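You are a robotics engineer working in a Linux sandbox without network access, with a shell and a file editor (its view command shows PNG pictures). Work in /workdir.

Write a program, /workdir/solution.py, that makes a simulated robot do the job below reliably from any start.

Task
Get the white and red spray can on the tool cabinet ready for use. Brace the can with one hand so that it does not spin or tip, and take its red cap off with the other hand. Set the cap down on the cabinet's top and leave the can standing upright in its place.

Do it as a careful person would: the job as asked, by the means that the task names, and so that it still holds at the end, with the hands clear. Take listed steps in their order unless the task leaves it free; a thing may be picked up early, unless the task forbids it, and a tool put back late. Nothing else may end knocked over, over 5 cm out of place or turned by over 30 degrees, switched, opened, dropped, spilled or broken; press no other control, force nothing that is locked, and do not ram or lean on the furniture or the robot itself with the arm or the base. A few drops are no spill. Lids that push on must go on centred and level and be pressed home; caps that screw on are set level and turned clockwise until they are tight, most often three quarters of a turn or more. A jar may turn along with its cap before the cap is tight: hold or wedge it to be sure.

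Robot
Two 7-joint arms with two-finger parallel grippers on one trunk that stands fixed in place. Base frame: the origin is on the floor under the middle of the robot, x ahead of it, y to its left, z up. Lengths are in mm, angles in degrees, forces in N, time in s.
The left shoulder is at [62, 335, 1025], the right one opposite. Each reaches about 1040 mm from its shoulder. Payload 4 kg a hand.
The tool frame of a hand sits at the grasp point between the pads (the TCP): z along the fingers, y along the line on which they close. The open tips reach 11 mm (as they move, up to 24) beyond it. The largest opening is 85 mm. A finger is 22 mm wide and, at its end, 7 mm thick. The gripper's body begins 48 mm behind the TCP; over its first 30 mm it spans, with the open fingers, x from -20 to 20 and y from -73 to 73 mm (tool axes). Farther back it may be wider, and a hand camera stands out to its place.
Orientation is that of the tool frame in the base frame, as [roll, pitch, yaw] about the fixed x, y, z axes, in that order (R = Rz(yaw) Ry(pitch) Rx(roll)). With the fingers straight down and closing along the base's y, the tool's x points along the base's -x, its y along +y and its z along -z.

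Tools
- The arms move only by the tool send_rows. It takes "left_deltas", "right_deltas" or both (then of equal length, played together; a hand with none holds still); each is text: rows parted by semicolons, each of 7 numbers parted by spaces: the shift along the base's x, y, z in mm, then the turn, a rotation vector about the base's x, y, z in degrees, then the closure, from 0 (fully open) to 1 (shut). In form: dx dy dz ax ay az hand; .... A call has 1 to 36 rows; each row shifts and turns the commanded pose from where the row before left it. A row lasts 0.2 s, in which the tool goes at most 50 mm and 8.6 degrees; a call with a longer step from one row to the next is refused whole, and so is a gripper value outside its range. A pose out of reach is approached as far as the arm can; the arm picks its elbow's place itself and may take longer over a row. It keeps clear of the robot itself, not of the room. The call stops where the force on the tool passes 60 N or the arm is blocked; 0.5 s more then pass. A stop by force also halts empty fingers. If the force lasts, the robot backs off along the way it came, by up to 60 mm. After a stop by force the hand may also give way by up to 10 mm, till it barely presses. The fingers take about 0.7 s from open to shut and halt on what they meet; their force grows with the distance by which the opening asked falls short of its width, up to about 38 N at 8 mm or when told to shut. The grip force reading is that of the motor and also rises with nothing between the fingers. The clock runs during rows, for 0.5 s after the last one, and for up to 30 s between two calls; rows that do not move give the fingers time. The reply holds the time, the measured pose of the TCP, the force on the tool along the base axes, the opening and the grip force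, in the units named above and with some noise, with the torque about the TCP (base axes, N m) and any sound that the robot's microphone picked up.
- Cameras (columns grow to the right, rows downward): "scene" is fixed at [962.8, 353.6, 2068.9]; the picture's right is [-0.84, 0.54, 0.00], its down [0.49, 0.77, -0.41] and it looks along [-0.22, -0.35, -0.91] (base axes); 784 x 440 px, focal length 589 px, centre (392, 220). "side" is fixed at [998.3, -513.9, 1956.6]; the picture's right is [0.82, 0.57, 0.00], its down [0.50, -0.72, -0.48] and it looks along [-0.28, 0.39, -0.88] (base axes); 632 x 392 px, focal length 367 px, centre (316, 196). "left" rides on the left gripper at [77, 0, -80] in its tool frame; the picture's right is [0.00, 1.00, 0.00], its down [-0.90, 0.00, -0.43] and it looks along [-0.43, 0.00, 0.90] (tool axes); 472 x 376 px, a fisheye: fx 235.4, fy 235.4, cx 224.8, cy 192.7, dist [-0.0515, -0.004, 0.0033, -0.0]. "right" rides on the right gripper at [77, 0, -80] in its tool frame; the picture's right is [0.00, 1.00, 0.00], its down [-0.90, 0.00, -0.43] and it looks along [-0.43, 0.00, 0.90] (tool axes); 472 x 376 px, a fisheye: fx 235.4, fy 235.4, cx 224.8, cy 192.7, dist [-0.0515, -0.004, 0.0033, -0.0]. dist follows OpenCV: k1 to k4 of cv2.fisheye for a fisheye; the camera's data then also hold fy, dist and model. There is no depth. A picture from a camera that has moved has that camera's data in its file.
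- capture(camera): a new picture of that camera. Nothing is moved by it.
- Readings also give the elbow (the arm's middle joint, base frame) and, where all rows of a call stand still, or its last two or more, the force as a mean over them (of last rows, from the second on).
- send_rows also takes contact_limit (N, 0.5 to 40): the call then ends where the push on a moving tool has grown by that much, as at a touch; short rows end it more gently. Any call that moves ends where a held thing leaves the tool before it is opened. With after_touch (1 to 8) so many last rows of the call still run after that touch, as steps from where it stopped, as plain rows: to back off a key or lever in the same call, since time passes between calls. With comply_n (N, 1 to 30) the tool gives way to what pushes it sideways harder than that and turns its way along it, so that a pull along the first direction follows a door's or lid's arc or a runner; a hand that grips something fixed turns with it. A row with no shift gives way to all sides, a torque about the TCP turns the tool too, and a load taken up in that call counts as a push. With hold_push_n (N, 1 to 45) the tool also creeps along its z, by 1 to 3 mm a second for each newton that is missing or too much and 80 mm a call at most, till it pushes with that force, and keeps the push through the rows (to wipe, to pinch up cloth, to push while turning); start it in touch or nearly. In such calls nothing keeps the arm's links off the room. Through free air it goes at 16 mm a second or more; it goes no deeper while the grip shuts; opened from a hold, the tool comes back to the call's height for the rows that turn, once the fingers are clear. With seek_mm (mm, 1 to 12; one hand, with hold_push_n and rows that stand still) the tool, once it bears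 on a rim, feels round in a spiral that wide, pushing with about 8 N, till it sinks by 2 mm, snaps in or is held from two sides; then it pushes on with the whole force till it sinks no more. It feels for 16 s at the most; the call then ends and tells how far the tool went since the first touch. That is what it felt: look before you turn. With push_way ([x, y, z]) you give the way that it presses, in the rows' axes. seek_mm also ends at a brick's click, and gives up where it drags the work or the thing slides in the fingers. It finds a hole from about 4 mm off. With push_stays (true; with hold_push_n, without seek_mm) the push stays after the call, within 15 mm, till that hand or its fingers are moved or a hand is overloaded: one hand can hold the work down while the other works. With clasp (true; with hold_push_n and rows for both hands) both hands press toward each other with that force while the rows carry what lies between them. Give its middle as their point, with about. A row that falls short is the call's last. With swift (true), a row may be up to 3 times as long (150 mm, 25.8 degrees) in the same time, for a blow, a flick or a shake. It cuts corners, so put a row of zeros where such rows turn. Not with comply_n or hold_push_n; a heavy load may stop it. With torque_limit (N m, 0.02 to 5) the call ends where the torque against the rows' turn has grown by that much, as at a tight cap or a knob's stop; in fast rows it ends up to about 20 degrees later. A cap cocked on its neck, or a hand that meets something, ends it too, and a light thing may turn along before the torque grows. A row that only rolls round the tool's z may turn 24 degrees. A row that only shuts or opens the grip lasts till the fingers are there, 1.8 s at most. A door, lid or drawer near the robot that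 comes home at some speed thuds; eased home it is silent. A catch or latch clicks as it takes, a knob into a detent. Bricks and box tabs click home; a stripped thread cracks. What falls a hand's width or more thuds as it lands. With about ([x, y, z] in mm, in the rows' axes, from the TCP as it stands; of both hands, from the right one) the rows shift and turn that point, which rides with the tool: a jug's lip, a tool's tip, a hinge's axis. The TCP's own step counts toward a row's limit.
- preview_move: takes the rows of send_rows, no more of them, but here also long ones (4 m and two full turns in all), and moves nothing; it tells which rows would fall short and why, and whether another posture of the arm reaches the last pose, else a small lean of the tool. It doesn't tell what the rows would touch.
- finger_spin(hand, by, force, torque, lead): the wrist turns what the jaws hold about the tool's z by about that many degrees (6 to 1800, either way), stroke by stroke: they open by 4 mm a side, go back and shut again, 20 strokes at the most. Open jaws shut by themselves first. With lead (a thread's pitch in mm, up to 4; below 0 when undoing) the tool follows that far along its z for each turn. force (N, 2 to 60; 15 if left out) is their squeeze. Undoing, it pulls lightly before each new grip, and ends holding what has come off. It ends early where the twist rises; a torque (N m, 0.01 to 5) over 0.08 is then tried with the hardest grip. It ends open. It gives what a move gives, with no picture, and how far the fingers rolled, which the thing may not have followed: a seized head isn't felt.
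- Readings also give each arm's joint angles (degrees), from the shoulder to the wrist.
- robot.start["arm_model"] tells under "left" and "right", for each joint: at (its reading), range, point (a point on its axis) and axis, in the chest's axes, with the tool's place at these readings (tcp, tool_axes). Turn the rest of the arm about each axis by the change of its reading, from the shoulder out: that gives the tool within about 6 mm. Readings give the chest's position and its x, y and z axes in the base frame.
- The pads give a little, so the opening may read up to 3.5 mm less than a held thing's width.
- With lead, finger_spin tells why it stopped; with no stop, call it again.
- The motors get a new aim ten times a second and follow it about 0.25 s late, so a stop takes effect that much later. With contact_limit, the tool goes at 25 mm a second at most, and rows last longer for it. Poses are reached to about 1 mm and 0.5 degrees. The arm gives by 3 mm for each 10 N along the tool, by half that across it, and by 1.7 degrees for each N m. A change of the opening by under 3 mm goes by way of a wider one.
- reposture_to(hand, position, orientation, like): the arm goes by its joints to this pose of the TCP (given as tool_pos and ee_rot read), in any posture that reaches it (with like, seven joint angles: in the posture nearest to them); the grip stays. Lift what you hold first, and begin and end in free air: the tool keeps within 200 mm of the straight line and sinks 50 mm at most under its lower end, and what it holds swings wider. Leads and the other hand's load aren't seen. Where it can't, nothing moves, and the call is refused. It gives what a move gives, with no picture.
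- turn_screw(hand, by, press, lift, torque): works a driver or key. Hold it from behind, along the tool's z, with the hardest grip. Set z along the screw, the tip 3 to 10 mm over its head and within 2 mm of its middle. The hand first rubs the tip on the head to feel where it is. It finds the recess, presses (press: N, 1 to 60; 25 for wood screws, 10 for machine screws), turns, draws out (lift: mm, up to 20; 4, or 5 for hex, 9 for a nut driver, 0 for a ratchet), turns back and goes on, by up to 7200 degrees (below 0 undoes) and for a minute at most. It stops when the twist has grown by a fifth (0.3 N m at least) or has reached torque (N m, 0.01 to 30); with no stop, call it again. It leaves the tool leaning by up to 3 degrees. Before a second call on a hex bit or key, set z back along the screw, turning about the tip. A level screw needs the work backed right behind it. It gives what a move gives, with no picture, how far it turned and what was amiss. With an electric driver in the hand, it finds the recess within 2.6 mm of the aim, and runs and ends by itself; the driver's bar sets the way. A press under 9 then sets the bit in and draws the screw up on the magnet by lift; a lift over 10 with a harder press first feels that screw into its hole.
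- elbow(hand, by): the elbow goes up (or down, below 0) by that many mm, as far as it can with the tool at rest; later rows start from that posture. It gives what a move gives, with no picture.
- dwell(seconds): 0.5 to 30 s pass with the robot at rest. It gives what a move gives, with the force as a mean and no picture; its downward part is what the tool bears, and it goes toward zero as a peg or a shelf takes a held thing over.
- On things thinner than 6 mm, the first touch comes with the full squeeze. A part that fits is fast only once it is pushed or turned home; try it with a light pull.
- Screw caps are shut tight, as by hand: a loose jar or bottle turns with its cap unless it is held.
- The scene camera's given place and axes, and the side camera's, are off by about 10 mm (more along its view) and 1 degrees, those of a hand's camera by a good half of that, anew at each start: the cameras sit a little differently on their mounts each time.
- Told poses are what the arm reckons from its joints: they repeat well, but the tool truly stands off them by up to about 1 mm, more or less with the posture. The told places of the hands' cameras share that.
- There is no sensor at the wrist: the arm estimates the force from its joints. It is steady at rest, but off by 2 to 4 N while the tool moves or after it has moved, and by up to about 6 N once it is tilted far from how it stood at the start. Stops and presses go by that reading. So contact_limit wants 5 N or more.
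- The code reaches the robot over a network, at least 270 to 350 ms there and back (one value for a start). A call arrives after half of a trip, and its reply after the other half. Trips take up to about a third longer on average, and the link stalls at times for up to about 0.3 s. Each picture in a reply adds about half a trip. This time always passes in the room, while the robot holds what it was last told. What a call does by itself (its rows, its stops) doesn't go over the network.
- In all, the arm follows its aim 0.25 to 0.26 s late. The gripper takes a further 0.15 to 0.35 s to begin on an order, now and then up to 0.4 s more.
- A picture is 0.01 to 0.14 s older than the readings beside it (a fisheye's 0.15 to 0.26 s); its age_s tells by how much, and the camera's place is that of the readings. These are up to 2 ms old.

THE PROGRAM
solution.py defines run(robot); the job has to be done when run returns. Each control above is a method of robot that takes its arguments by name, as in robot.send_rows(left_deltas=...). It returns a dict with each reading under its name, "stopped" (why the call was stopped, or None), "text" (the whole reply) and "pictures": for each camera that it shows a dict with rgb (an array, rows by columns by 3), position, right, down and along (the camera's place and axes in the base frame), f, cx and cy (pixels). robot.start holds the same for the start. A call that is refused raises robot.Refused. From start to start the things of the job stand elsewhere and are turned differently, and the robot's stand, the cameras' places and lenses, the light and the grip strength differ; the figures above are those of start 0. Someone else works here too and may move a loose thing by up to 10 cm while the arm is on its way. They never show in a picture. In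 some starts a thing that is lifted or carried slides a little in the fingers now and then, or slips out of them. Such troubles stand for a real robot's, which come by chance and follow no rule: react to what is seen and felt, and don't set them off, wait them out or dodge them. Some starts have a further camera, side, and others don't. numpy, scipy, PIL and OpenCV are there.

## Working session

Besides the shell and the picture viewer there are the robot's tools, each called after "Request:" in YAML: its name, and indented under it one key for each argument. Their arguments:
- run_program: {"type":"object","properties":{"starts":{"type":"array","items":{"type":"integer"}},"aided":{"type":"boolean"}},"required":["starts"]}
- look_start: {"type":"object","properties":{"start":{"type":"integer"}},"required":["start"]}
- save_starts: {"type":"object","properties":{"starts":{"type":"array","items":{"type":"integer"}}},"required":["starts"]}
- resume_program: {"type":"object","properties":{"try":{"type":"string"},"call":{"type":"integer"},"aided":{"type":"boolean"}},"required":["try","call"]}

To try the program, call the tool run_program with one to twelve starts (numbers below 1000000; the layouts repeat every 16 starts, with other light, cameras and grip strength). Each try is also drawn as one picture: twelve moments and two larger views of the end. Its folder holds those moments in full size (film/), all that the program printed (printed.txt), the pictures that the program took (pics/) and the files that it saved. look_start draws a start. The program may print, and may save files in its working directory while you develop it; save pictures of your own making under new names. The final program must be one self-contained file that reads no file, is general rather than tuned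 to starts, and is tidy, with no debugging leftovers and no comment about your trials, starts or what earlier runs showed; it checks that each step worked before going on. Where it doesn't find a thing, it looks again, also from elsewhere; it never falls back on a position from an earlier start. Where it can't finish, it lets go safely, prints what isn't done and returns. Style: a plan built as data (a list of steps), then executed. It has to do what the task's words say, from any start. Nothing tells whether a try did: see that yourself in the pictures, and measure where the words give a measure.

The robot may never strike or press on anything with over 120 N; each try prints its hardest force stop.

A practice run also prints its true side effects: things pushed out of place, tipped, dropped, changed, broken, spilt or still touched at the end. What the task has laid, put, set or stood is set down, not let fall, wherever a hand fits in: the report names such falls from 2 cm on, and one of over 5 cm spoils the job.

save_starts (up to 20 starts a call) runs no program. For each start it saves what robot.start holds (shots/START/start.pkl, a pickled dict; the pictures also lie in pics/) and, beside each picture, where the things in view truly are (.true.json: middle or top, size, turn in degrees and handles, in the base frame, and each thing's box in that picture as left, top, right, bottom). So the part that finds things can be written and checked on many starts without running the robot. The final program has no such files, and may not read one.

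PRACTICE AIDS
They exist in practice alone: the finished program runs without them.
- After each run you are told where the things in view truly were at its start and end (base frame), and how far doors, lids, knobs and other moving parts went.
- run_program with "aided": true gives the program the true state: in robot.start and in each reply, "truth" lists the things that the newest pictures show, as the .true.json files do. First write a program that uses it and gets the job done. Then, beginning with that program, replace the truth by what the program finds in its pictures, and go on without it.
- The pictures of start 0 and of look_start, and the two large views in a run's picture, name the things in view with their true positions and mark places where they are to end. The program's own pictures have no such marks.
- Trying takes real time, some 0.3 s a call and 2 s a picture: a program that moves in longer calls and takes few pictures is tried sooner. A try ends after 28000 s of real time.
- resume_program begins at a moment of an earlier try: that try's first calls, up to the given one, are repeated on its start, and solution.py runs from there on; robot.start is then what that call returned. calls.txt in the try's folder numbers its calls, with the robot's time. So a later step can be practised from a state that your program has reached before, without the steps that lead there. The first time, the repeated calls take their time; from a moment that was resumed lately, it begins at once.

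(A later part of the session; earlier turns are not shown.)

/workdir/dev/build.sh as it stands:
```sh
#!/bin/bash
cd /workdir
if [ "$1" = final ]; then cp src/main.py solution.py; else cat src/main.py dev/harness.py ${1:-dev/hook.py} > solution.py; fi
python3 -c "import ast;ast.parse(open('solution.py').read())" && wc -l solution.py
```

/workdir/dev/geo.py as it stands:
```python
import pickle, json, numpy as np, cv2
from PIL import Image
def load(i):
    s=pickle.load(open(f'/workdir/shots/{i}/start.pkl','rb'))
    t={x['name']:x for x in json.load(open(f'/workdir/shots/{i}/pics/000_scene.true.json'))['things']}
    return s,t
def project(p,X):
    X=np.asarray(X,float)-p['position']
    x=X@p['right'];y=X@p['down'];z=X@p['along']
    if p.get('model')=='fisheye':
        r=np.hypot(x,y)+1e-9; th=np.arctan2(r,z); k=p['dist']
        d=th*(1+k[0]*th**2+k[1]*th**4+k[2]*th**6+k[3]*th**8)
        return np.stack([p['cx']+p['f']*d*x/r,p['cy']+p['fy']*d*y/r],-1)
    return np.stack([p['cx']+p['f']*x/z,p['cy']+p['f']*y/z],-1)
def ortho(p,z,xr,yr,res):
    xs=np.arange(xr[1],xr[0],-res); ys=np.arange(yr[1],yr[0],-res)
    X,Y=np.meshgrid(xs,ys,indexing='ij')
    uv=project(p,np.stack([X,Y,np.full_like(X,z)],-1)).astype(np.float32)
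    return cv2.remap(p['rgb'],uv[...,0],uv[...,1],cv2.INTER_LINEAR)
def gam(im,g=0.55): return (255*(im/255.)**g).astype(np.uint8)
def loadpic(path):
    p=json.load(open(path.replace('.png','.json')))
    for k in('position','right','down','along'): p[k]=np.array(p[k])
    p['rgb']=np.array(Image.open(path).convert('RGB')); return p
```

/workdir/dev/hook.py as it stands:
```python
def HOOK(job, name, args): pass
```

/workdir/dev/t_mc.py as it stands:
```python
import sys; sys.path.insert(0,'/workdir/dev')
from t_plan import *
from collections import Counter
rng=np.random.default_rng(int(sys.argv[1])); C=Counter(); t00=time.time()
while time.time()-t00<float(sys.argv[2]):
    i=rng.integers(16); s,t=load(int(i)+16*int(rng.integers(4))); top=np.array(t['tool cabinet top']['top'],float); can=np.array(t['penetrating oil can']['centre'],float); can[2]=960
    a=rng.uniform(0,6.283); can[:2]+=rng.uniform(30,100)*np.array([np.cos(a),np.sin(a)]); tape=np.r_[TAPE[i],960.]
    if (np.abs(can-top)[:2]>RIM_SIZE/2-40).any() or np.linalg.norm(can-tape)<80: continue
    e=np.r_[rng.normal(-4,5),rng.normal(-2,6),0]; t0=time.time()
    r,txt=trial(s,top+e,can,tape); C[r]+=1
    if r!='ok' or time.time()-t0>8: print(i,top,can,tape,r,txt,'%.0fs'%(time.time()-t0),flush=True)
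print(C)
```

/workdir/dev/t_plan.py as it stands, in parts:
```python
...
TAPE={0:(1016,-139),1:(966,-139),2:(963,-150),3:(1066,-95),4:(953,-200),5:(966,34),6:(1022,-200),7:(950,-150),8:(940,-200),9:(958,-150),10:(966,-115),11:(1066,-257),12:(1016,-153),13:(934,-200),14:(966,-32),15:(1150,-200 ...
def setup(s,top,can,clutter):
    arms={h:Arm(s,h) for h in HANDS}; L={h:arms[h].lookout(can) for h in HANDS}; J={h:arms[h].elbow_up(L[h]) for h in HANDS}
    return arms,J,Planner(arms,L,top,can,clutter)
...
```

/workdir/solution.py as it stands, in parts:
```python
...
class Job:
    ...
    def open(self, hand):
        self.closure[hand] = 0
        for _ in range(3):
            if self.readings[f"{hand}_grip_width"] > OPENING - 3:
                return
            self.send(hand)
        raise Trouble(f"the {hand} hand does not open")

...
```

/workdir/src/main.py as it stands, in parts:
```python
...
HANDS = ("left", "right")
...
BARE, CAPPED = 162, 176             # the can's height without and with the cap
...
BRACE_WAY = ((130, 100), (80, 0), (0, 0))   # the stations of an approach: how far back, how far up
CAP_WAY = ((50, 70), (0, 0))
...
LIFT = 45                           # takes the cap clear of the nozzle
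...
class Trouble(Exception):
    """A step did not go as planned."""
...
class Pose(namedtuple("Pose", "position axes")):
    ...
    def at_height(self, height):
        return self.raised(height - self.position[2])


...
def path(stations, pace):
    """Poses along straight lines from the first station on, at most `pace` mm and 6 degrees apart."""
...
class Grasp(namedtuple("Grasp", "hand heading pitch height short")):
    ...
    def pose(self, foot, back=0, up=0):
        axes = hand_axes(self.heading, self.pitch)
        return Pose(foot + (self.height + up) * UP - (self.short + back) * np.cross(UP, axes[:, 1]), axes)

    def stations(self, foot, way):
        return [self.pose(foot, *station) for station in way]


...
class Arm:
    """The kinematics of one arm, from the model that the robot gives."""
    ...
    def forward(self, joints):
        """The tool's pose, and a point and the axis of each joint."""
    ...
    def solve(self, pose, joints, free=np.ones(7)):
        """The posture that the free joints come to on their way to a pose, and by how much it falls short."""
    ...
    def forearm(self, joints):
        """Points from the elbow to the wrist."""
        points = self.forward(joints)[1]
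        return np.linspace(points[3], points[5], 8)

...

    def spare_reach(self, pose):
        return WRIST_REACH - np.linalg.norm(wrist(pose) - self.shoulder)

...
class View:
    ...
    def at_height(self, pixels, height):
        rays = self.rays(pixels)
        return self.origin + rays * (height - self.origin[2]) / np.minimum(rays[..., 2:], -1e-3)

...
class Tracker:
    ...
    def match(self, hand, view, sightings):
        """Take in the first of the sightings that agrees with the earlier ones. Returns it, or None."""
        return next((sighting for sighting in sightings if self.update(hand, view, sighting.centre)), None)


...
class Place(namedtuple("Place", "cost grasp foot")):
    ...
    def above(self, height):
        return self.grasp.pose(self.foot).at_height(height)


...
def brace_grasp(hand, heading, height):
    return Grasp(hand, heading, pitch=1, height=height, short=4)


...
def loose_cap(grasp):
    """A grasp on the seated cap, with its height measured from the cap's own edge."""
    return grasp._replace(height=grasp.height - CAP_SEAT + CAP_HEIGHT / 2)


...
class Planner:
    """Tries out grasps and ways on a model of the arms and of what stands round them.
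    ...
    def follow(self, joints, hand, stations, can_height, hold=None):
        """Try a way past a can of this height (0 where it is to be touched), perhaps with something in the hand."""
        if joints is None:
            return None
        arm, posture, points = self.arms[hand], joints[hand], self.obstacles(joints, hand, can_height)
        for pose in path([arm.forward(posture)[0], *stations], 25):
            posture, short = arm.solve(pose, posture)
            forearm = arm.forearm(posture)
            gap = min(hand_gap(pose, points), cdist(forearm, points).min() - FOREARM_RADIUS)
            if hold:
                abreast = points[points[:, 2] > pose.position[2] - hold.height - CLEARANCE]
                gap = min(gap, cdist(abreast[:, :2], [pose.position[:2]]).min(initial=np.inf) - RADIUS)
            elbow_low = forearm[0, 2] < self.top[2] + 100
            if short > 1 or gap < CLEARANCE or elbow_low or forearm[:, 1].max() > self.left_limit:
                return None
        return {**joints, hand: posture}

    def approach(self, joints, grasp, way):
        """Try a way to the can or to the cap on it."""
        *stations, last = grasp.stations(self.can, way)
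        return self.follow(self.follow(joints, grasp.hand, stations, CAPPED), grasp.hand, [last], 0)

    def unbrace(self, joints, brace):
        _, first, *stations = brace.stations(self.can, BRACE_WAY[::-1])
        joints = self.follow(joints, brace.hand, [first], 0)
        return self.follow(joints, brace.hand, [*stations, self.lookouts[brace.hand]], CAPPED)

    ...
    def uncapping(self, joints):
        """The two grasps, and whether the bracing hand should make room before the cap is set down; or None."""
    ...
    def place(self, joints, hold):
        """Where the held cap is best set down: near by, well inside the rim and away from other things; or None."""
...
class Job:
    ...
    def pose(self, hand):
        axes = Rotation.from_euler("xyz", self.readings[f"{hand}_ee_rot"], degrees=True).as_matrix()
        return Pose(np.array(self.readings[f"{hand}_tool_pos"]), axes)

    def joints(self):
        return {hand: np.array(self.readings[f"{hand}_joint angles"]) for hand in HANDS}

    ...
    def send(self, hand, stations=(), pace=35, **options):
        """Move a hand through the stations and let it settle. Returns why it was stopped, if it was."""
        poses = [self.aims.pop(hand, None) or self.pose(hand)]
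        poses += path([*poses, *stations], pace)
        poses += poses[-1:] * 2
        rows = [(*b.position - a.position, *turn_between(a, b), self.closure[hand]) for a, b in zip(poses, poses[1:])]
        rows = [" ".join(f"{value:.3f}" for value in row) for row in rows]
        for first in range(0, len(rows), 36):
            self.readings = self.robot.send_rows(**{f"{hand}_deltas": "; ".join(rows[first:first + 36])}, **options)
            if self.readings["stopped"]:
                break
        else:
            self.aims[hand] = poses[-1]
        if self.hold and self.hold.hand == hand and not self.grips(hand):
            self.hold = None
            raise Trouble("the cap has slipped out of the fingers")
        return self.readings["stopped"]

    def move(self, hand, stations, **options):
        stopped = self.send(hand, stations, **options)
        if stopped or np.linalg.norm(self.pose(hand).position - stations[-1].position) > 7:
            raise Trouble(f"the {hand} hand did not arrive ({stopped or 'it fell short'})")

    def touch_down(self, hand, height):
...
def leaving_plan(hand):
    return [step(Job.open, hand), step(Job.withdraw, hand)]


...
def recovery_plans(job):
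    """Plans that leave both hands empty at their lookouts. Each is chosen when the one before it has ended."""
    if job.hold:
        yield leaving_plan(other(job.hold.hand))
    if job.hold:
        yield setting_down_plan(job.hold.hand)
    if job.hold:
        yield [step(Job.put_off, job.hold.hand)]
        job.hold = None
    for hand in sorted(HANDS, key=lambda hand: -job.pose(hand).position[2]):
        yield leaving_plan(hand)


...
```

View /workdir/runs/015_start101/film.png

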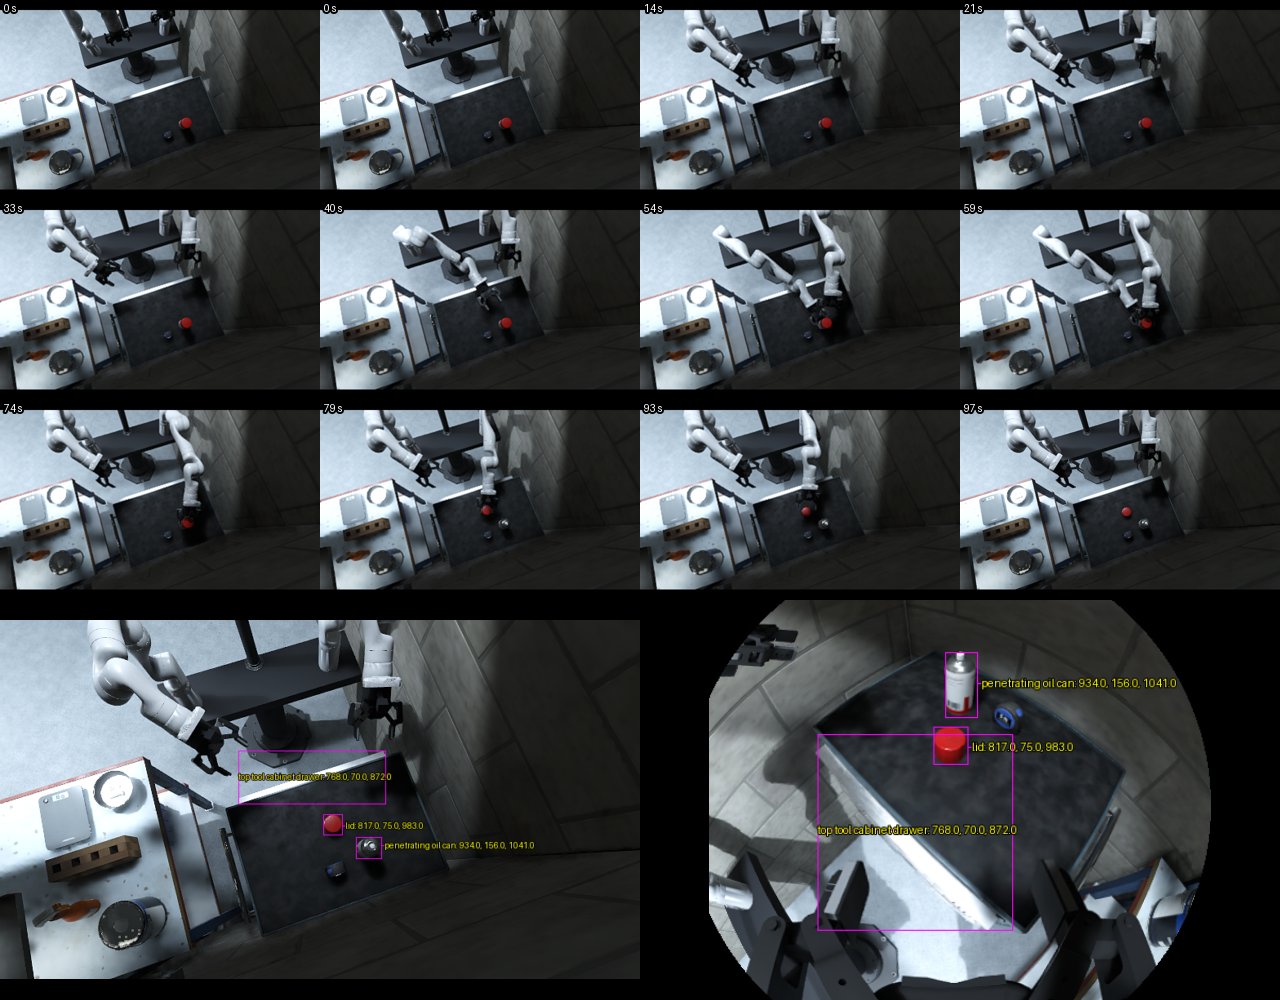

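```bash
cd /workdir && cp solution.py old/final_v3.py && python3 - <<'E'
from PIL import Image, ImageDraw
import glob
ds=sorted(glob.glob('runs/01[56]_start*'),key=lambda x:int(x.split('start')[-1]))
W,H=320,200
M=Image.new('RGB',(W*4,H*4))
for i,d in enumerate(ds):
    im=Image.open(d+'/film.png'); w,h=im.size
    c=im.crop((w//2,h-400,w,h)).resize((W,H)); ImageDraw.Draw(c).text((4,4),d.split('start')[-1],fill='white')
    M.paste(c,((i%4)*W,(i//4)*H))
M.save('/tmp/ends.png')
E
```

```text
(no output)
```

View /tmp/ends.png

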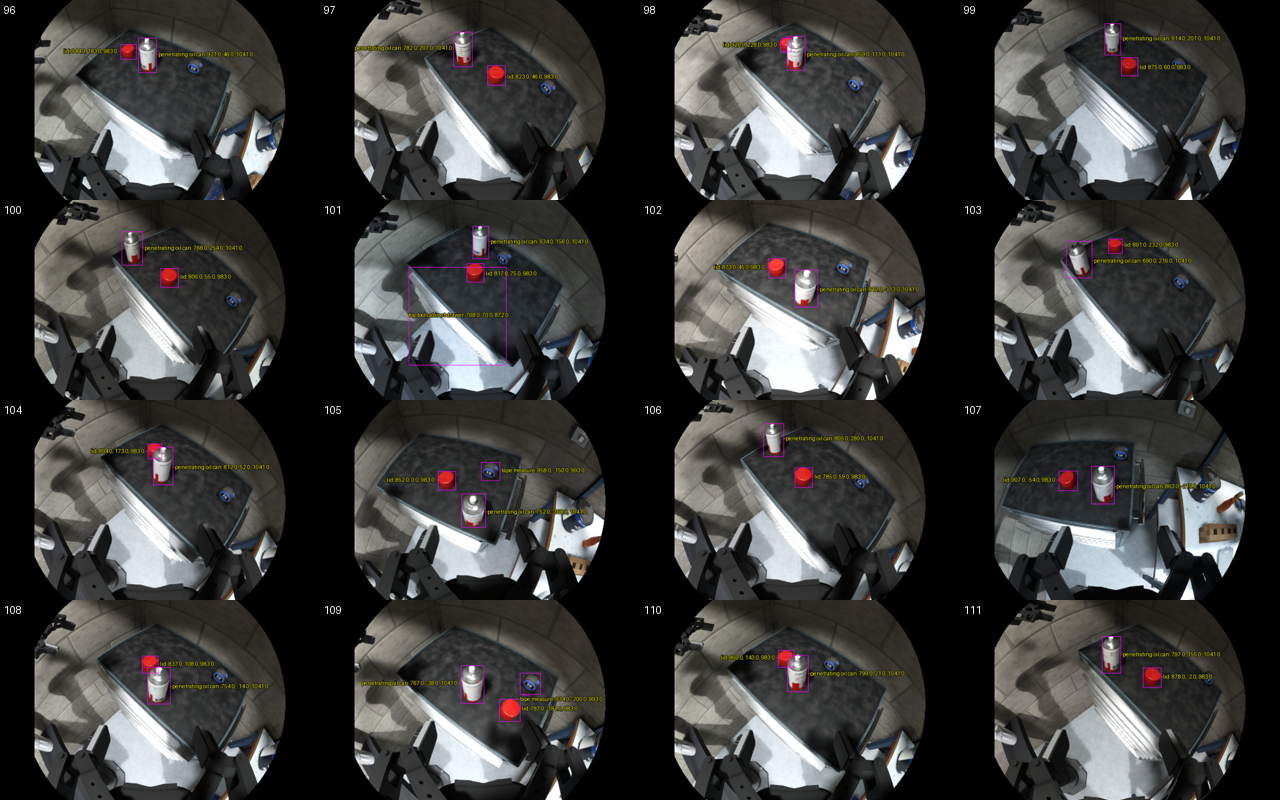

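```bash
cd /workdir && cat > dev/hook2.py <<'E'
_S = {}
def _layout(job):
    if 'L' not in _S:
        c = [t for t in job.robot.start['truth'] if t['name'].startswith('pene')][0]['centre']
        _S['L'] = {(857, 112): 2, (913, 202): 3, (934, 157): 5, (812, 52): 8, (864, -214): 11, (754, -14): 12, (799, 21): 14}.get((round(c[0]), round(c[1])))
    return _S['L']
def _once(k):
    if k in _S: return False
    _S[k] = 1; return True
_unc = Planner.uncapping
def HOOK(job, name, args):
    L = _layout(job)
    if L in (2, 8, 12, 14) and name == 'lower' and _once('c'):        # let it fall behind the can
        h = args[0]; p = job.pose(h); off = {2: (0, 0), 8: (0, -25), 12: (-15, -35), 14: (10, -30)}[L]
        job.move(h, [Pose(p.position + [*off, 0], p.axes)]); job.move(h, [job.pose(h).at_height(job.top[2] + 50)])
        job.closure[h] = 0; job.send(h)
    if L == 5 and name == 'draw_map':                    # force the shift
        Planner.uncapping = (lambda s, j: None) if _once('d') else _unc
    if L == 11 and name == 'pull' and _once('e'):        # pop not heard
        mv = job.move
        def move(*a, **k):
            mv(*a, **k); job.readings = {**job.readings, 'text': ''}; del job.move
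        job.move = move
    if L == 3 and name == 'sight':                       # the can seems to jump during the survey
        _S['n'] = _S.get('n', 0) + 1
        if _S['n'] == 4: job.tracker.state[:2] += [40, -50]
E
dev/build.sh dev/hook2.py
```

```text
1066 solution.py
```

Request:
run_program:
  starts: [98,104,108,110,101,107,99]
  aided: true

```text
start 98: the program ran to its end; ended at 147 s after 67 calls; force stops 0; side effects: none; picture: runs/017_start98/film.png
truly, at the start (base frame, mm): penetrating oil can middle [857.0, 112.0, 1041.0], turned -34.0 degrees; tool cabinet top top [917.0, 70.0, 960.0], turned -90.0 degrees
truly, at the end (base frame, mm): penetrating oil can middle [858.0, 112.0, 1041.0], turned -34.0 degrees; tool cabinet top top [917.0, 70.0, 960.0], turned -90.0 degrees; lid middle [932.0, 232.0, 983.0], turned -18.0 degrees
truly, parts that move: top tool cabinet drawer slides from 0 (shut) to 375 (open) mm: 0 at the start, 0 to 0 on the way, 0 at the end; second tool cabinet drawer slides from 0 (shut) to 375 (open) mm: 0 at the start, 0 to 0 on the way, 0 at the end; third tool cabinet drawer slides from 0 (shut) to 375 (open) mm: 0 at the start, 0 to 0 on the way, 0 at the end; fourth tool cabinet drawer slides from 0 (shut) to 375 (open) mm: 0 at the start, 0 to 0 on the way, 0 at the end
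Trouble: the cap has slipped out of the fingers.
Done: the cap rests on the cabinet's top and the can stands in its place.
notes []

start 104: the program ran to its end; ended at 147 s after 66 calls; force stops 0; side effects: none; picture: runs/017_start104/film.png
truly, at the start (base frame, mm): penetrating oil can middle [812.0, 52.0, 1041.0], turned 101.0 degrees; tool cabinet top top [917.0, 20.0, 960.0], turned -90.0 degrees
truly, at the end (base frame, mm): penetrating oil can middle [812.0, 52.0, 1041.0], turned 102.0 degrees; tool cabinet top top [917.0, 20.0, 960.0], turned -90.0 degrees; lid middle [909.0, 170.0, 983.0], turned 118.0 degrees
truly, parts that move: top tool cabinet drawer slides from 0 (shut) to 375 (open) mm: 0 at the start, 0 to 0 on the way, 0 at the end; second tool cabinet drawer slides from 0 (shut) to 375 (open) mm: 0 at the start, 0 to 0 on the way, 0 at the end; third tool cabinet drawer slides from 0 (shut) to 375 (open) mm: 0 at the start, 0 to 0 on the way, 0 at the end; fourth tool cabinet drawer slides from 0 (shut) to 375 (open) mm: 0 at the start, 0 to 0 on the way, 0 at the end
Trouble: the cap has slipped out of the fingers.
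Done: the cap rests on the cabinet's top and the can stands in its place.
notes []

start 108: the program ran to its end; ended at 150 s after 66 calls; force stops 0; side effects: none; picture: runs/017_start108/film.png
truly, at the start (base frame, mm): penetrating oil can middle [754.0, -14.0, 1041.0], turned -151.0 degrees; tool cabinet top top [917.0, 20.0, 960.0], turned -90.0 degrees
truly, at the end (base frame, mm): penetrating oil can middle [754.0, -14.0, 1041.0], turned -151.0 degrees; tool cabinet top top [917.0, 20.0, 960.0], turned -90.0 degrees; lid middle [847.0, 110.0, 983.0], turned -154.0 degrees
truly, parts that move: top tool cabinet drawer slides from 0 (shut) to 375 (open) mm: 0 at the start, 0 to 0 on the way, 0 at the end; second tool cabinet drawer slides from 0 (shut) to 375 (open) mm: 0 at the start, 0 to 0 on the way, 0 at the end; third tool cabinet drawer slides from 0 (shut) to 375 (open) mm: 0 at the start, 0 to 0 on the way, 0 at the end; fourth tool cabinet drawer slides from 0 (shut) to 375 (open) mm: 0 at the start, 0 to 0 on the way, 0 at the end
Trouble: the cap has slipped out of the fingers.
Done: the cap rests on the cabinet's top and the can stands in its place.
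notes []

start 110: the program ran to its end; ended at 149 s after 66 calls; force stops 0; side effects: none; picture: runs/017_start110/film.png
truly, at the start (base frame, mm): penetrating oil can middle [799.0, 21.0, 1041.0], turned -12.0 degrees; tool cabinet top top [867.0, 20.0, 960.0], turned -90.0 degrees
truly, at the end (base frame, mm): penetrating oil can middle [799.0, 21.0, 1041.0], turned -11.0 degrees; tool cabinet top top [867.0, 20.0, 960.0], turned -90.0 degrees; lid middle [873.0, 145.0, 983.0], turned -2.0 degrees
truly, parts that move: top tool cabinet drawer slides from 0 (shut) to 375 (open) mm: 0 at the start, 0 to 0 on the way, 0 at the end; second tool cabinet drawer slides from 0 (shut) to 375 (open) mm: 0 at the start, 0 to 0 on the way, 0 at the end; third tool cabinet drawer slides from 0 (shut) to 375 (open) mm: 0 at the start, 0 to 0 on the way, 0 at the end; fourth tool cabinet drawer slides from 0 (shut) to 375 (open) mm: 0 at the start, 0 to 0 on the way, 0 at the end
Trouble: the cap has slipped out of the fingers.
Done: the cap rests on the cabinet's top and the can stands in its place.
notes []

start 101: the program ran to its end; ended at 42 s after 17 calls; force stops 0; side effects: none; picture: runs/017_start101/film.png
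truly, at the start (base frame, mm): penetrating oil can middle [934.0, 157.0, 1041.0], turned 163.0 degrees; tool cabinet top top [867.0, 70.0, 960.0], turned -90.0 degrees
truly, at the end (base frame, mm): penetrating oil can middle [934.0, 157.0, 1041.0], turned 163.0 degrees; tool cabinet top top [867.0, 70.0, 960.0], turned -90.0 degrees; lid middle [934.0, 157.0, 1113.0], turned 163.0 degrees; top tool cabinet drawer middle [768.0, 70.0, 872.0], slid to 0.0 (shut 0.0, open 375.0)
truly, parts that move: top tool cabinet drawer slides from 0 (shut) to 375 (open) mm: 0 at the start, 0 to 0 on the way, 0 at the end
Trouble: the left hand did not arrive (stopped in row 6 (left hand): the arm was blocked (upper arm on something outside); the commanded pose is now the measured one).
Trouble: the left hand did not arrive (it fell short).
Not done: take the cap off, set the cap down, see that the cap and the can stand as they should.
notes []

start 107: the program ran to its end; ended at 175 s after 75 calls; force stops 0; side effects: none; picture: runs/017_start107/film.png
truly, at the start (base frame, mm): penetrating oil can middle [864.0, -214.0, 1041.0], turned -10.0 degrees; tool cabinet top top [967.0, 20.0, 960.0], turned -90.0 degrees
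truly, at the end (base frame, mm): penetrating oil can middle [862.0, -216.0, 1041.0], turned -12.0 degrees; tool cabinet top top [967.0, 20.0, 960.0], turned -90.0 degrees; lid middle [902.0, -58.0, 983.0], turned -28.0 degrees
truly, parts that move: top tool cabinet drawer slides from 0 (shut) to 375 (open) mm: 0 at the start, 0 to 0 on the way, 0 at the end; second tool cabinet drawer slides from 0 (shut) to 375 (open) mm: 0 at the start, 0 to 0 on the way, 0 at the end; third tool cabinet drawer slides from 0 (shut) to 375 (open) mm: 0 at the start, 0 to 0 on the way, 0 at the end; shelf light switch turns from -9 (shut) to 9 (open) degrees: 9 at the start, 9 to 9 on the way, 9 at the end; fourth tool cabinet drawer slides from 0 (shut) to 375 (open) mm: 0 at the start, 0 to 0 on the way, 0 at the end
Trouble: the cap was not heard to come off.
Done: the cap rests on the cabinet's top and the can stands in its place.
notes []

start 99: the program ran to its end; ended at 125 s after 55 calls; force stops 0; side effects: none; picture: runs/017_start99/film.png
truly, at the start (base frame, mm): penetrating oil can middle [913.0, 202.0, 1041.0], turned -163.0 degrees; tool cabinet top top [967.0, 70.0, 960.0], turned -90.0 degrees
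truly, at the end (base frame, mm): penetrating oil can middle [914.0, 200.0, 1041.0], turned -164.0 degrees; tool cabinet top top [967.0, 70.0, 960.0], turned -90.0 degrees; lid middle [875.0, 63.0, 983.0], turned -163.0 degrees
truly, parts that move: top tool cabinet drawer slides from 0 (shut) to 375 (open) mm: 0 at the start, 0 to 0 on the way, 0 at the end; second tool cabinet drawer slides from 0 (shut) to 375 (open) mm: 0 at the start, 0 to 0 on the way, 0 at the end; third tool cabinet drawer slides from 0 (shut) to 375 (open) mm: 0 at the start, 0 to 0 on the way, 0 at the end; fourth tool cabinet drawer slides from 0 (shut) to 375 (open) mm: 0 at the start, 0 to 0 on the way, 0 at the end
Trouble: the cap is not seen well enough.
Done: the cap rests on the cabinet's top and the can stands in its place.
notes ['rej']
```

```bash
cd /workdir && tail -16 runs/017_start101/log.txt | cut -c1-420; python3 - <<'E'
import glob,re,numpy as np
for d in sorted(glob.glob('/workdir/runs/01[0-7]_start*')):
    try: L=open(d+'/log.txt').read().split('\n')
    except: continue
    el=[np.array(l.split(' el [')[1].split(']')[0].split(),float) for l in L if ' el [' in l and ' left t=' in l]
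    ty=[float(l.split('[')[1].split()[1]) for l in L if 'TRUTH tool' in l][0]
    el=np.array(el); m=el[el[:,1].argmax()]
    if m[1]>ty+336-10: print(d[-11:],'topy',ty,'max elbow',m)
E
```

```text
   #14 send_rows right t=35.2 [ 591.  -142.1 1271. ] F [1.4, 0.9, 2.8] w 85.1 0.0 q [  5   6   2  79 -37  58  51] el [ 108 -331 1443]  
   #15 capture right
      find_cap Sighting(centre=array([ 941.1,  164.8, 1109.4]), axis=array([0., 0., 1.]), share=np.float64(1.0)) 1
draw_map
   est [ 933.4  157.7 1115.1] doubt 2.3 ERR [-0.6  0.7  2.1]
   top [861.4  65.7 962.1] TOPERR [-5.6 -4.3  2.1] clutter [array([958.8,  32.8, 962.1]), array([958.8,  39. , 962.1]), array([1005. ,   26. ,  962.1])] cams [-0.6  2.7  2.5  1.9  0.2 -7.6]
reach_for_can Grasp(hand='left', heading=-30, pitch=1, height=92, short=4) (130, 100)
   #16 send_rows left t=38.7 [ 741.6  203.9 1228.7] F [-4.9, -12.8, 13.0] w 85.1 0.1 q [-44  32 -68  94 -51  -4  84] el [ 209  489 1385] STOP stopped in row 6 (left hand): the arm was blocked (upper arm on something outside); the commanded pose is now the measured one ['the left upper arm leant on something, up to 118 N', 'hardest press of base, trunk or arm so far: 94 N', 'stops so far: 1', 'stopped in row 6 (left h
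      TRUTH tape [966.  34. 993.] tilt 1 yaw -90.0
TROUBLE the left hand did not arrive (stopped in row 6 (left hand): the arm was blocked (upper arm on something outside); the commanded pose is now the measured one)
open right
withdraw right
open left
withdraw left
   #17 send_rows left t=42.2 [ 657.4  270.6 1251.9] F [-0.7, 1.8, -0.1] w 85.1 0.1 q [-5  8 -7 78 -9 46 15] el [ 120  341 1441]  ['the left upper arm leant on something, up to 82 N', 'hardest press of base, trunk or arm so far: 94 N', 'stops so far: 1']
TROUBLE the left hand did not arrive (it fell short)
010_start32 topy 20.0 max elbow [ 399.  364. 1272.]
010_start44 topy 20.0 max elbow [ 374.  368. 1302.]
011_start33 topy 20.0 max elbow [ 259.  360. 1394.]
011_start34 topy 70.0 max elbow [ 362.  423. 1303.]
011_start38 topy 20.0 max elbow [ 343.  356. 1335.]
011_start39 topy 20.0 max elbow [ 365.  387. 1309.]
011_start40 topy 20.0 max elbow [ 369.  383. 1305.]
011_start44 topy 20.0 max elbow [ 385.  369. 1289.]
011_start45 topy 20.0 max elbow [ 285.  355. 1379.]
011_start46 topy 20.0 max elbow [ 399.  383. 1269.]
012_start47 topy 20.0 max elbow [ 241.  354. 1404.]
012_start49 topy 20.0 max elbow [ 256.  359. 1396.]
012_start50 topy 70.0 max elbow [ 385.  435. 1271.]
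013_start47 topy 20.0 max elbow [ 240.  354. 1404.]
013_start48 topy 20.0 max elbow [ 361.  365. 1316.]
013_start49 topy 20.0 max elbow [ 259.  356. 1395.]
014_start54 topy 20.0 max elbow [ 342.  360. 1335.]
014_start55 topy 20.0 max elbow [ 375.  386. 1298.]
014_start60 topy 20.0 max elbow [ 395.  363. 1277.]
014_start61 topy 20.0 max elbow [ 286.  355. 1379.]
014_start62 topy 20.0 max elbow [ 400.  383. 1267.]
17_start101 topy 70.0 max elbow [ 209.  489. 1385.]
17_start104 topy 20.0 max elbow [ 330.  354. 1346.]
17_start108 topy 20.0 max elbow [ 337.  368. 1339.]
17_start110 topy 20.0 max elbow [ 405.  351. 1265.]
```

View /workdir/runs/017_start101/film.png

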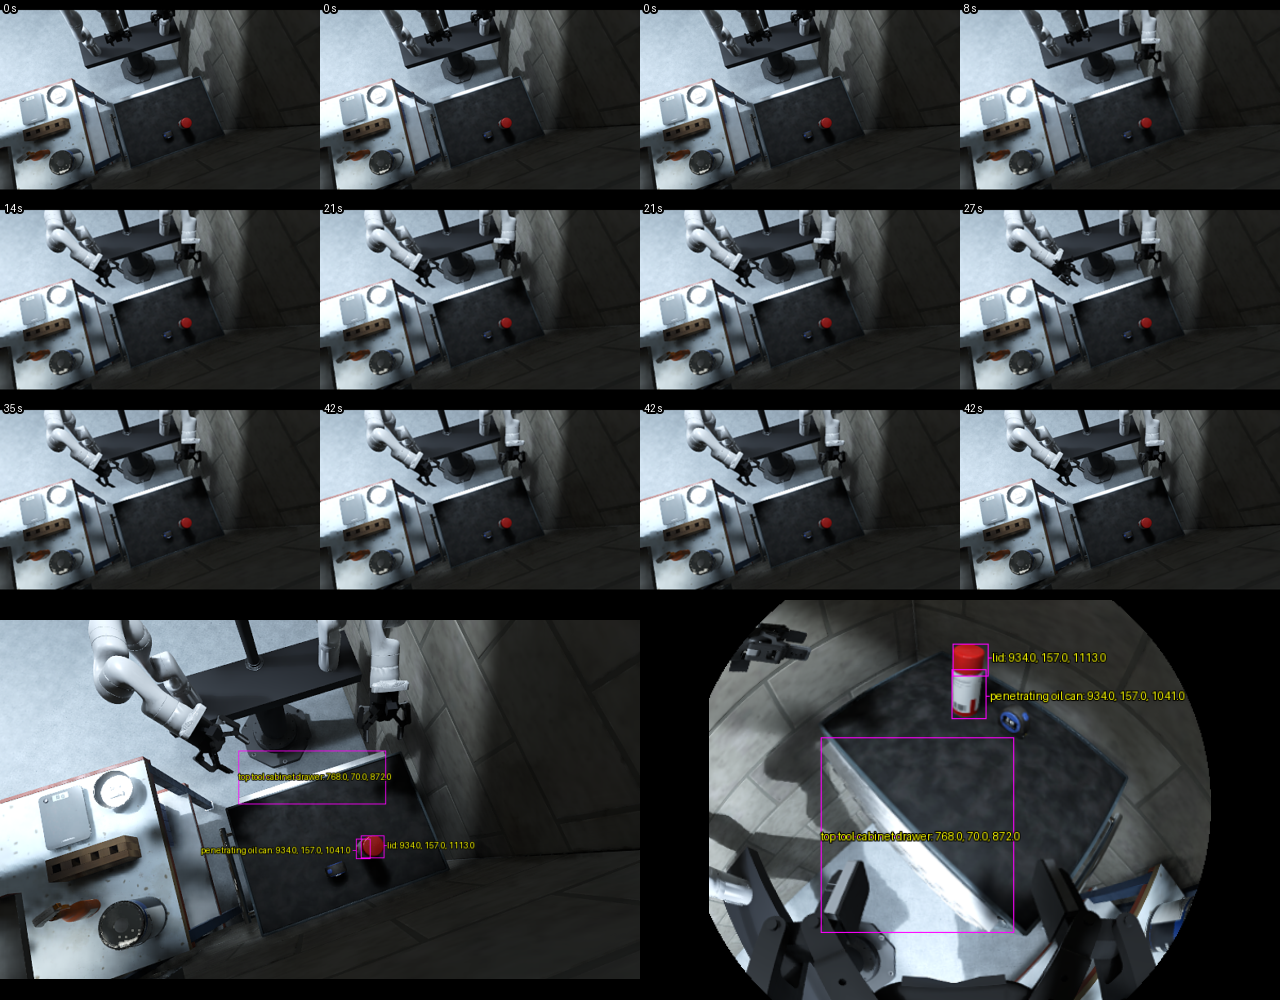

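```bash
cd /workdir && cat > dev/t_ik.py <<'E'
import sys,glob,re; sys.path.insert(0,'/workdir/dev'); sys.path.insert(0,'/workdir/src')
from geo import load
from main import *
np.set_printoptions(precision=0,suppress=True,linewidth=200)
s,t=load(5); arms={h:Arm(s,h) for h in HANDS}
def calls(d):
    out=[]; name=''
    for l in open(d+'/log.txt'):
        if l[0].isalpha(): name=l.split()[0]
        m=re.match(r'\s+#\d+ (send_rows|reposture_to) (left|right) t=.* q \[([^\]]*)\] el \[([^\]]*)\]',l)
        if m: out.append((name,m[1],m[2],np.array(m[3].split(),float),np.array(m[4].split(),float)))
    return out
if __name__=='__main__':
  for d in ['017_start101','014_start54','014_start57','014_start59','014_start61','014_start53','014_start62']:
    last={}; n=0
    for name,kind,h,q,el in calls('/workdir/runs/'+d):
        if h in last and name.startswith('reach') and n<2:
            n+=1; a=arms[h]; p=last[h]; ys=[]
            for pose in path([a.forward(p)[0],a.forward(q)[0]],25): p,_=a.solve(pose,p); ys.append(a.forearm(p)[0][1])
            print(d[-7:],h,'from',last[h],'to',q,el,'model',p,a.forearm(p)[0])
        last[h]=q
  print(arms['left'].limits.T, arms['left'].points)
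E
python3 dev/t_ik.py
```

```text
tart101 left from [  4.   7.   1.  78. -14.  47.  18.] to [-44.  32. -68.  94. -51.  -4.  84.] [ 209.  489. 1385.] model [ -26.   21.  -35.   95. -104.   14.  124.] [ 187.  401. 1420.]
start54 left from [  2.   7.  -2.  78. -38.  61.  54.] to [  -5.   43.  -19.   84. -106.   51.  136.] [ 342.  360. 1335.] model [  -5.   43.  -20.   84. -106.   51.  136.] [ 344.  363. 1333.]
start54 left from [  -5.   43.  -19.   84. -106.   51.  136.] to [   0.   55.  -19.   81. -113.   51.  148.] [ 403.  334. 1268.] model [  -0.   55.  -19.   81. -113.   51.  148.] [ 403.  336. 1268.]
start57 left from [  2.   7.  -1.  79. -40.  62.  55.] to [   2.   39.  -14.   92. -113.   55.  140.] [ 322.  324. 1354.] model [  -1.   40.  -18.   92. -112.   53.  141.] [ 327.  339. 1350.]
start57 left from [   2.   39.  -14.   92. -113.   55.  140.] to [   8.   51.  -13.   88. -120.   56.  152.] [ 386.  291. 1289.] model [   8.   51.  -14.   88. -120.   56.  152.] [ 384.  293. 1290.]
start59 left from [  4.   7.   1.  79. -40.  62.  56.] to [   5.   53.  -24.   71. -112.   37.  142.] [ 394.  307. 1280.] model [   6.   52.  -21.   71. -113.   38.  141.] [ 391.  299. 1283.]
start59 left from [   5.   53.  -24.   71. -112.   37.  142.] to [  10.   66.  -22.   62. -117.   39.  149.] [ 437.  269. 1200.] model [  10.   66.  -23.   62. -117.   39.  149.] [ 439.  271. 1197.]
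start61 left from [  3.   7.   0.  78. -37.  59.  52.] to [  -5.   33.   -9.  103. -116.   60.  144.] [ 286.  355. 1379.] model [  -8.   33.  -13.  103. -115.   58.  145.] [ 288.  367. 1377.]
start61 left from [  -5.   33.   -9.  103. -116.   60.  144.] to [   0.   46.   -8.  100. -124.   63.  156.] [ 364.  333. 1315.] model [  -1.   46.   -9.  100. -124.   62.  156.] [ 362.  339. 1317.]
start53 right from [  6.   7.   3.  79. -36.  58.  49.] to [ 32.  50. -16.  74. -39. -45.  43.] [ 336. -167. 1297.] model [ 29.  51. -21.  74. -38. -47.  46.] [ 346. -176. 1292.]
start53 right from [ 32.  50. -16.  74. -39. -45.  43.] to [ 31.  64. -16.  63. -32. -46.  38.] [ 386. -141. 1212.] model [ 31.  64. -15.  63. -32. -46.  37.] [ 385. -139. 1212.]
start62 right from [  3.   7.   0.  78. -35.  57.  48.] to [  -8.   36.  -11.   96. -112.   59.  140.] [ 305. -370. 1365.] model [ -10.   36.  -15.   96. -111.   57.  141.] [ 303. -381. 1364.]
start62 right from [  -8.   36.  -11.   96. -112.   59.  140.] to [  -3.   49.  -10.   93. -120.   61.  152.] [ 377. -351. 1300.] model [  -4.   49.  -11.   93. -120.   60.  152.] [ 376. -356. 1301.]
[[-170. -121. -170.    7. -170. -112. -170.]
 [ 170.  121.  170.  140.  170.  112.  170.]] [[  60.  330.  896.]
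 [  63.  335. 1025.]
 [  72.  337. 1235.]
 [  75.  327. 1445.]
 [ 242.  230. 1524.]
 [ 328.  183. 1564.]
 [ 328.  183. 1396.]]
```

```bash
cd /workdir && cat > dev/t_q6.py <<'E'
import sys; sys.path.insert(0,'/workdir/dev')
from t_plan import *
def trace(a,q,stations):
    out=[]
    for pose in path([a.forward(q)[0],*stations],25):
        q,_=a.solve(pose,q); out.append((abs(q[5]),a.forearm(q)[0][1]))
    return q,out
for i in range(16):
    s,t=load(i); top=np.array(t['tool cabinet top']['top']); can=np.array(t['penetrating oil can']['centre']); can[2]=960
    arms,J,P=setup(s,top,can,[np.r_[TAPE[i],960.]]); b,k,room=P.uncapping(J); a=arms['left']
    j=P.follow(P.approach(P.approach(J,b,BRACE_WAY),k,CAP_WAY),k.hand,[k.pose(can,up=LIFT)],0); pl=P.place(P.unbrace(j,b) if room else j,loose_cap(k))
    if b.hand=='left': st=b.stations(can,BRACE_WAY)+b.stations(can,BRACE_WAY[::-1])[1:]
    else: st=k.stations(can,[*CAP_WAY,(0,LIFT)])+[pl.above(960+203),*pl.grasp.stations(pl.foot,[(0,0),(0,CAPPED)])]
    q,o=trace(a,J['left'],st+[P.lookouts['left']]); o=np.array(o)
    print(i,b.hand[0],b.heading,k.heading,k.pitch,'minq6,elbow',o[o[:,0].argmin()],'max elbow',o[o[:,1].argmax()],'limit',P.left_limit)
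s,t=load(5); top=np.array([861.,66,962]); can=np.array([933,158,962.]); arms,J,P=setup(s,top,can,[])
print(np.array(trace(arms['left'],J['left'],brace_grasp('left',-30,92).stations(can,BRACE_WAY))[1]).T)
E
python3 dev/t_q6.py
```

```text
0 r 57 -36 30 minq6,elbow [  0. 385.] max elbow [  0. 385.] limit 391.0
1 r 78 -27 35 minq6,elbow [  5. 274.] max elbow [ 25. 357.] limit 391.0
2 r 60 -45 35 minq6,elbow [ 43. 433.] max elbow [ 43. 433.] limit 441.0
3 r 24 -6 40 minq6,elbow [ 24. 173.] max elbow [ 45. 330.] limit 441.0
4 r 27 -3 50 minq6,elbow [ 32. 215.] max elbow [ 45. 332.] limit 391.0
5 r 15 -21 35 minq6,elbow [  2. 266.] max elbow [ 45. 331.] limit 441.0
6 l -60 45 35 minq6,elbow [ 44. 351.] max elbow [ 49. 358.] limit 391.0
7 r 81 -24 35 minq6,elbow [ 19. 348.] max elbow [ 35. 378.] limit 391.0
8 r 57 -48 35 minq6,elbow [ 26. 353.] max elbow [ 26. 353.] limit 391.0
9 l -63 42 35 minq6,elbow [ 44. 343.] max elbow [ 45. 344.] limit 441.0
10 r 30 0 50 minq6,elbow [ 34. 221.] max elbow [ 45. 331.] limit 391.0
11 l -57 42 35 minq6,elbow [ 32. 337.] max elbow [ 33. 339.] limit 391.0
12 r 51 -54 35 minq6,elbow [ 26. 300.] max elbow [ 57. 331.] limit 391.0
13 l -54 51 35 minq6,elbow [ 44. 345.] max elbow [ 58. 367.] limit 391.0
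14 r 54 -51 35 minq6,elbow [ 43. 387.] max elbow [ 43. 387.] limit 391.0
15 r 69 -36 35 minq6,elbow [ 23. 345.] max elbow [ 41. 354.] limit 391.0
[[ 38.  31.  24.  19.  16.  20.  27.  34.  41.  42.  43.  44.  45.  46.  44.  42.  39.  37.]
 [335. 339. 349. 368. 399. 415. 418. 424. 432. 431. 429. 428. 425. 423. 416. 408. 401. 393.]]
```

```bash
cd /workdir && cat > dev/t_ik2.py <<'E'
import sys; sys.path.insert(0,'/workdir/dev')
from t_ik import *
rows=[]
for d in sorted(glob.glob('/workdir/runs/01[2-7]_start*')):
    try: C=calls(d)
    except FileNotFoundError: continue
    last={}
    for name,kind,h,q,el in C:
        if h in last and kind=='send_rows' and (name.startswith('reach') or name in('carry','lower','pull','lift')):
            a=arms[h]; p=last[h]; m=abs(p[5])
            for pose in path([a.forward(p)[0],a.forward(q)[0]],25): p,_=a.solve(pose,p); m=min(m,abs(p[5]))
            e=a.forearm(p)[0]-a.forearm(q)[0]; rows.append((m,np.linalg.norm(e),e[1],h=='left'))
        last[h]=q
R=np.array(rows)
for lo,hi in((0,5),(5,10),(10,15),(15,20),(20,25),(25,30),(30,40),(40,99)):
    k=(R[:,0]>=lo)&(R[:,0]<hi); print(lo,hi,k.sum(),'left',int(R[k,3].sum()),'elbow err: median %.0f'%np.median(R[k,1]),'top',np.sort(R[k,1])[-5:])
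E
python3 dev/t_ik2.py; for d in runs/012_start48 runs/013_start48; do grep -A8 '^carry' $d/log.txt | grep -o 'left t=.*el \[[^]]*\]' | sed 's/F \[.*q/q/' ; done
```

```text
0 5 13 left 7 elbow err: median 0 top [14. 16. 22. 22. 26.]
5 10 9 left 6 elbow err: median 1 top [ 1.  1.  3. 20. 40.]
10 15 13 left 11 elbow err: median 1 top [ 1.  1.  1.  1. 97.]
15 20 33 left 20 elbow err: median 0 top [1. 1. 1. 1. 4.]
20 25 10 left 8 elbow err: median 1 top [ 1.  1.  2.  2. 48.]
25 30 22 left 14 elbow err: median 0 top [2. 2. 2. 2. 4.]
30 40 71 left 51 elbow err: median 1 top [ 7.  7.  8. 12. 16.]
40 99 176 left 96 elbow err: median 1 top [29. 49. 67. 67. 67.]
left t=69.0 [ 956.6  184.5 1164. ] q [  5  53   3  30 -26  41  27] el [ 395  305 1278]
left t=71.5 [ 956.3  184.6 1058.3] q [  2  54  -5  47 -29  23  38] el [ 400  321 1273]
left t=75.2 [ 956.3  182.9 1002.8] q [  0  57 -11  52 -29  16  44] el [ 412  334 1255]
left t=79.5 [956.2 183.4 990.3] q [ -1  58 -13  53 -29  14  45] el [ 416  340 1250]
left t=124.2 [ 859.2  185.7 1171.4] q [  4  37   1  54 -28  38  34] el [ 315  316 1359]
left t=126.6 [ 859.   185.6 1058.3] q [ -1  41  -9  69 -32  21  46] el [ 336  339 1342]
left t=130.3 [ 859.3  185.9 1002.5] q [ -4  45 -16  74 -33  12  52] el [ 356  359 1322]
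left t=134.3 [859.4 185.8 990.2] q [ -6  46 -18  74 -33  10  53] el [ 361  365 1316]
```

```bash
cd /workdir && python3 - <<'E'
s=open('src/main.py').read()
def rep(a,b,n=1):
    global s
    assert s.count(a)==n,(s.count(a),a)
    s=s.replace(a,b)
rep('''    def spare_reach(self, pose):
''','''    def leftmost(self, joints):
        """How far left the forearm may come. The straighter the wrist, the wider the arm may swing its elbow."""
        elbow, *_, wrist_point = self.forearm(joints)
        return max(elbow[1] + np.interp(abs(joints[5]), (8, 25), (130, 0)), wrist_point[1])

    def spare_reach(self, pose):
''')
rep("elbow_low or forearm[:, 1].max() > self.left_limit:","elbow_low or arm.leftmost(posture) > self.left_limit:")
rep('''            raise Trouble(f"the {hand} hand did not arrive ({stopped or 'it fell short'})")
''','''            self.aims.pop(hand, None)
            raise Trouble(f"the {hand} hand did not arrive ({stopped or 'it fell short'})")
''')
rep('''    for hand in sorted(HANDS, key=lambda hand: -job.pose(hand).position[2]):
        yield leaving_plan(hand)
''','''    upper_first = sorted(HANDS, key=lambda hand: -job.pose(hand).position[2])
    for hand, _attempt in product(upper_first, range(3)):
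        yield leaving_plan(hand)
''')
open('src/main.py','w').write(s)
m=open('dev/t_mc.py').read()
m=m.replace("if r!='ok' or time.time()-t0>8:","if r not in('ok','shift') or time.time()-t0>15:")
open('dev/t_mc.py','w').write(m)
E
python3 dev/t_plan.py | cut -c1-125; (OMP_NUM_THREADS=1 python3 dev/t_mc.py 1 300 > /tmp/mc1.txt 2>&1 &) ; OMP_NUM_THREADS=1 python3 dev/t_mc.py 2 300 > /tmp/mc2.txt 2>&1; sleep 25; cut -c1-90 /tmp/mc1.txt | tail -20; tail -1 /tmp/mc2.txt
```

```text
0 [920.  46.] ok r 57 h69 | -36 p30 gap 17 reach 26 5 room True spot [ -60. -140.] edge 169 turn 0 t 0.6
1 [780. 206.] ok r 78 h92 | -27 p35 gap 24 reach 30 138 room True spot [  80. -160.] edge 219 turn 0 t 0.9
2 [857. 112.] ok r 60 h92 | -45 p35 gap 24 reach 60 29 room False spot [ -0. 140.] edge 154 turn 0 t 0.3
3 [913. 202.] ok r 24 h69 | -6 p40 gap 13 reach 26 15 room True spot [ -40. -140.] edge 132 turn 0 t 0.5
4 [767. 255.] ok r 27 h69 | -3 p50 gap 23 reach 107 83 room True spot [  40. -140.] edge 116 turn 0 t 0.4
5 [934. 157.] ok r 15 h69 | -21 p35 gap 8 reach 21 8 room True spot [-120.  -80.] edge 173 turn 0 t 0.7
6 [ 811. -113.] ok l -60 h92 | 45 p35 gap 24 reach 105 70 room True spot [ 40. 160.] edge 110 turn -15 t 0.4
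7 [688. 216.] ok r 81 h92 | -24 p35 gap 24 reach 98 218 room False spot [200. -20.] edge 160 turn -15 t 0.4
8 [812.  52.] ok r 57 h92 | -48 p35 gap 24 reach 130 55 room False spot [ 80. 120.] edge 184 turn 15 t 0.3
9 [ 751. -160.] ok l -63 h92 | 42 p35 gap 24 reach 135 133 room True spot [100. 160.] edge 160 turn -15 t 0.4
10 [805. 280.] ok r 30 h69 | 0 p50 gap 23 reach 67 54 room True spot [  20. -140.] edge 184 turn 0 t 0.3
11 [ 864. -214.] ok l -57 h69 | 42 p35 gap 23 reach 31 33 room True spot [ 40. 160.] edge 163 turn -15 t 0.3
12 [754. -14.] ok r 51 h92 | -54 p35 gap 24 reach 222 79 room False spot [120.  80.] edge 183 turn 15 t 0.3
13 [766. -38.] ok l -54 h92 | 51 p35 gap 24 reach 189 85 room False spot [  20. -140.] edge 138 turn 0 t 0.3
14 [799.  21.] ok r 54 h92 | -51 p35 gap 24 reach 160 55 room False spot [ 40. 140.] edge 195 turn 0 t 0.3
15 [798. 155.] ok r 69 h92 | -36 p35 gap 24 reach 69 106 room False spot [140.  80.] edge 121 turn 15 t 0.3
5 [867.  70. 960.] [957. 118. 960.] [966.  34. 960.] NOGRASP  4s
3 [967.  70. 960.] [964. 281. 960.] [1066.  -95.  960.] NOBACK r 30 h69 | 3 p45 gap 19 rea
5 [867.  70. 960.] [1022.  130.  960.] [966.  34. 960.] NOGRASP  3s
5 [867.  70. 960.] [1004.  115.  960.] [966.  34. 960.] NOGRASP  3s
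5 [867.  70. 960.] [983. 129. 960.] [966.  34. 960.] NOGRASP  4s
5 [867.  70. 960.] [1008.  114.  960.] [966.  34. 960.] NOGRASP  3s
Counter({'ok': 429, 'shift': 57, 'NOGRASP': 5, 'NOBACK': 1})
Counter({'ok': 435, 'shift': 63, 'NOGRASP': 4})
```

```bash
cd /workdir && cat > dev/hook3.py <<'E'
_S = {}
def _once(k):
    if k in _S: return False
    _S[k] = 1; return True
_unc = Planner.uncapping
def HOOK(job, name, args):
    if name == 'draw_map':                    # force the shift
        Planner.uncapping = (lambda s, j: None) if _once('d') else _unc
E
dev/build.sh dev/hook3.py
```

```text
1055 solution.py
```

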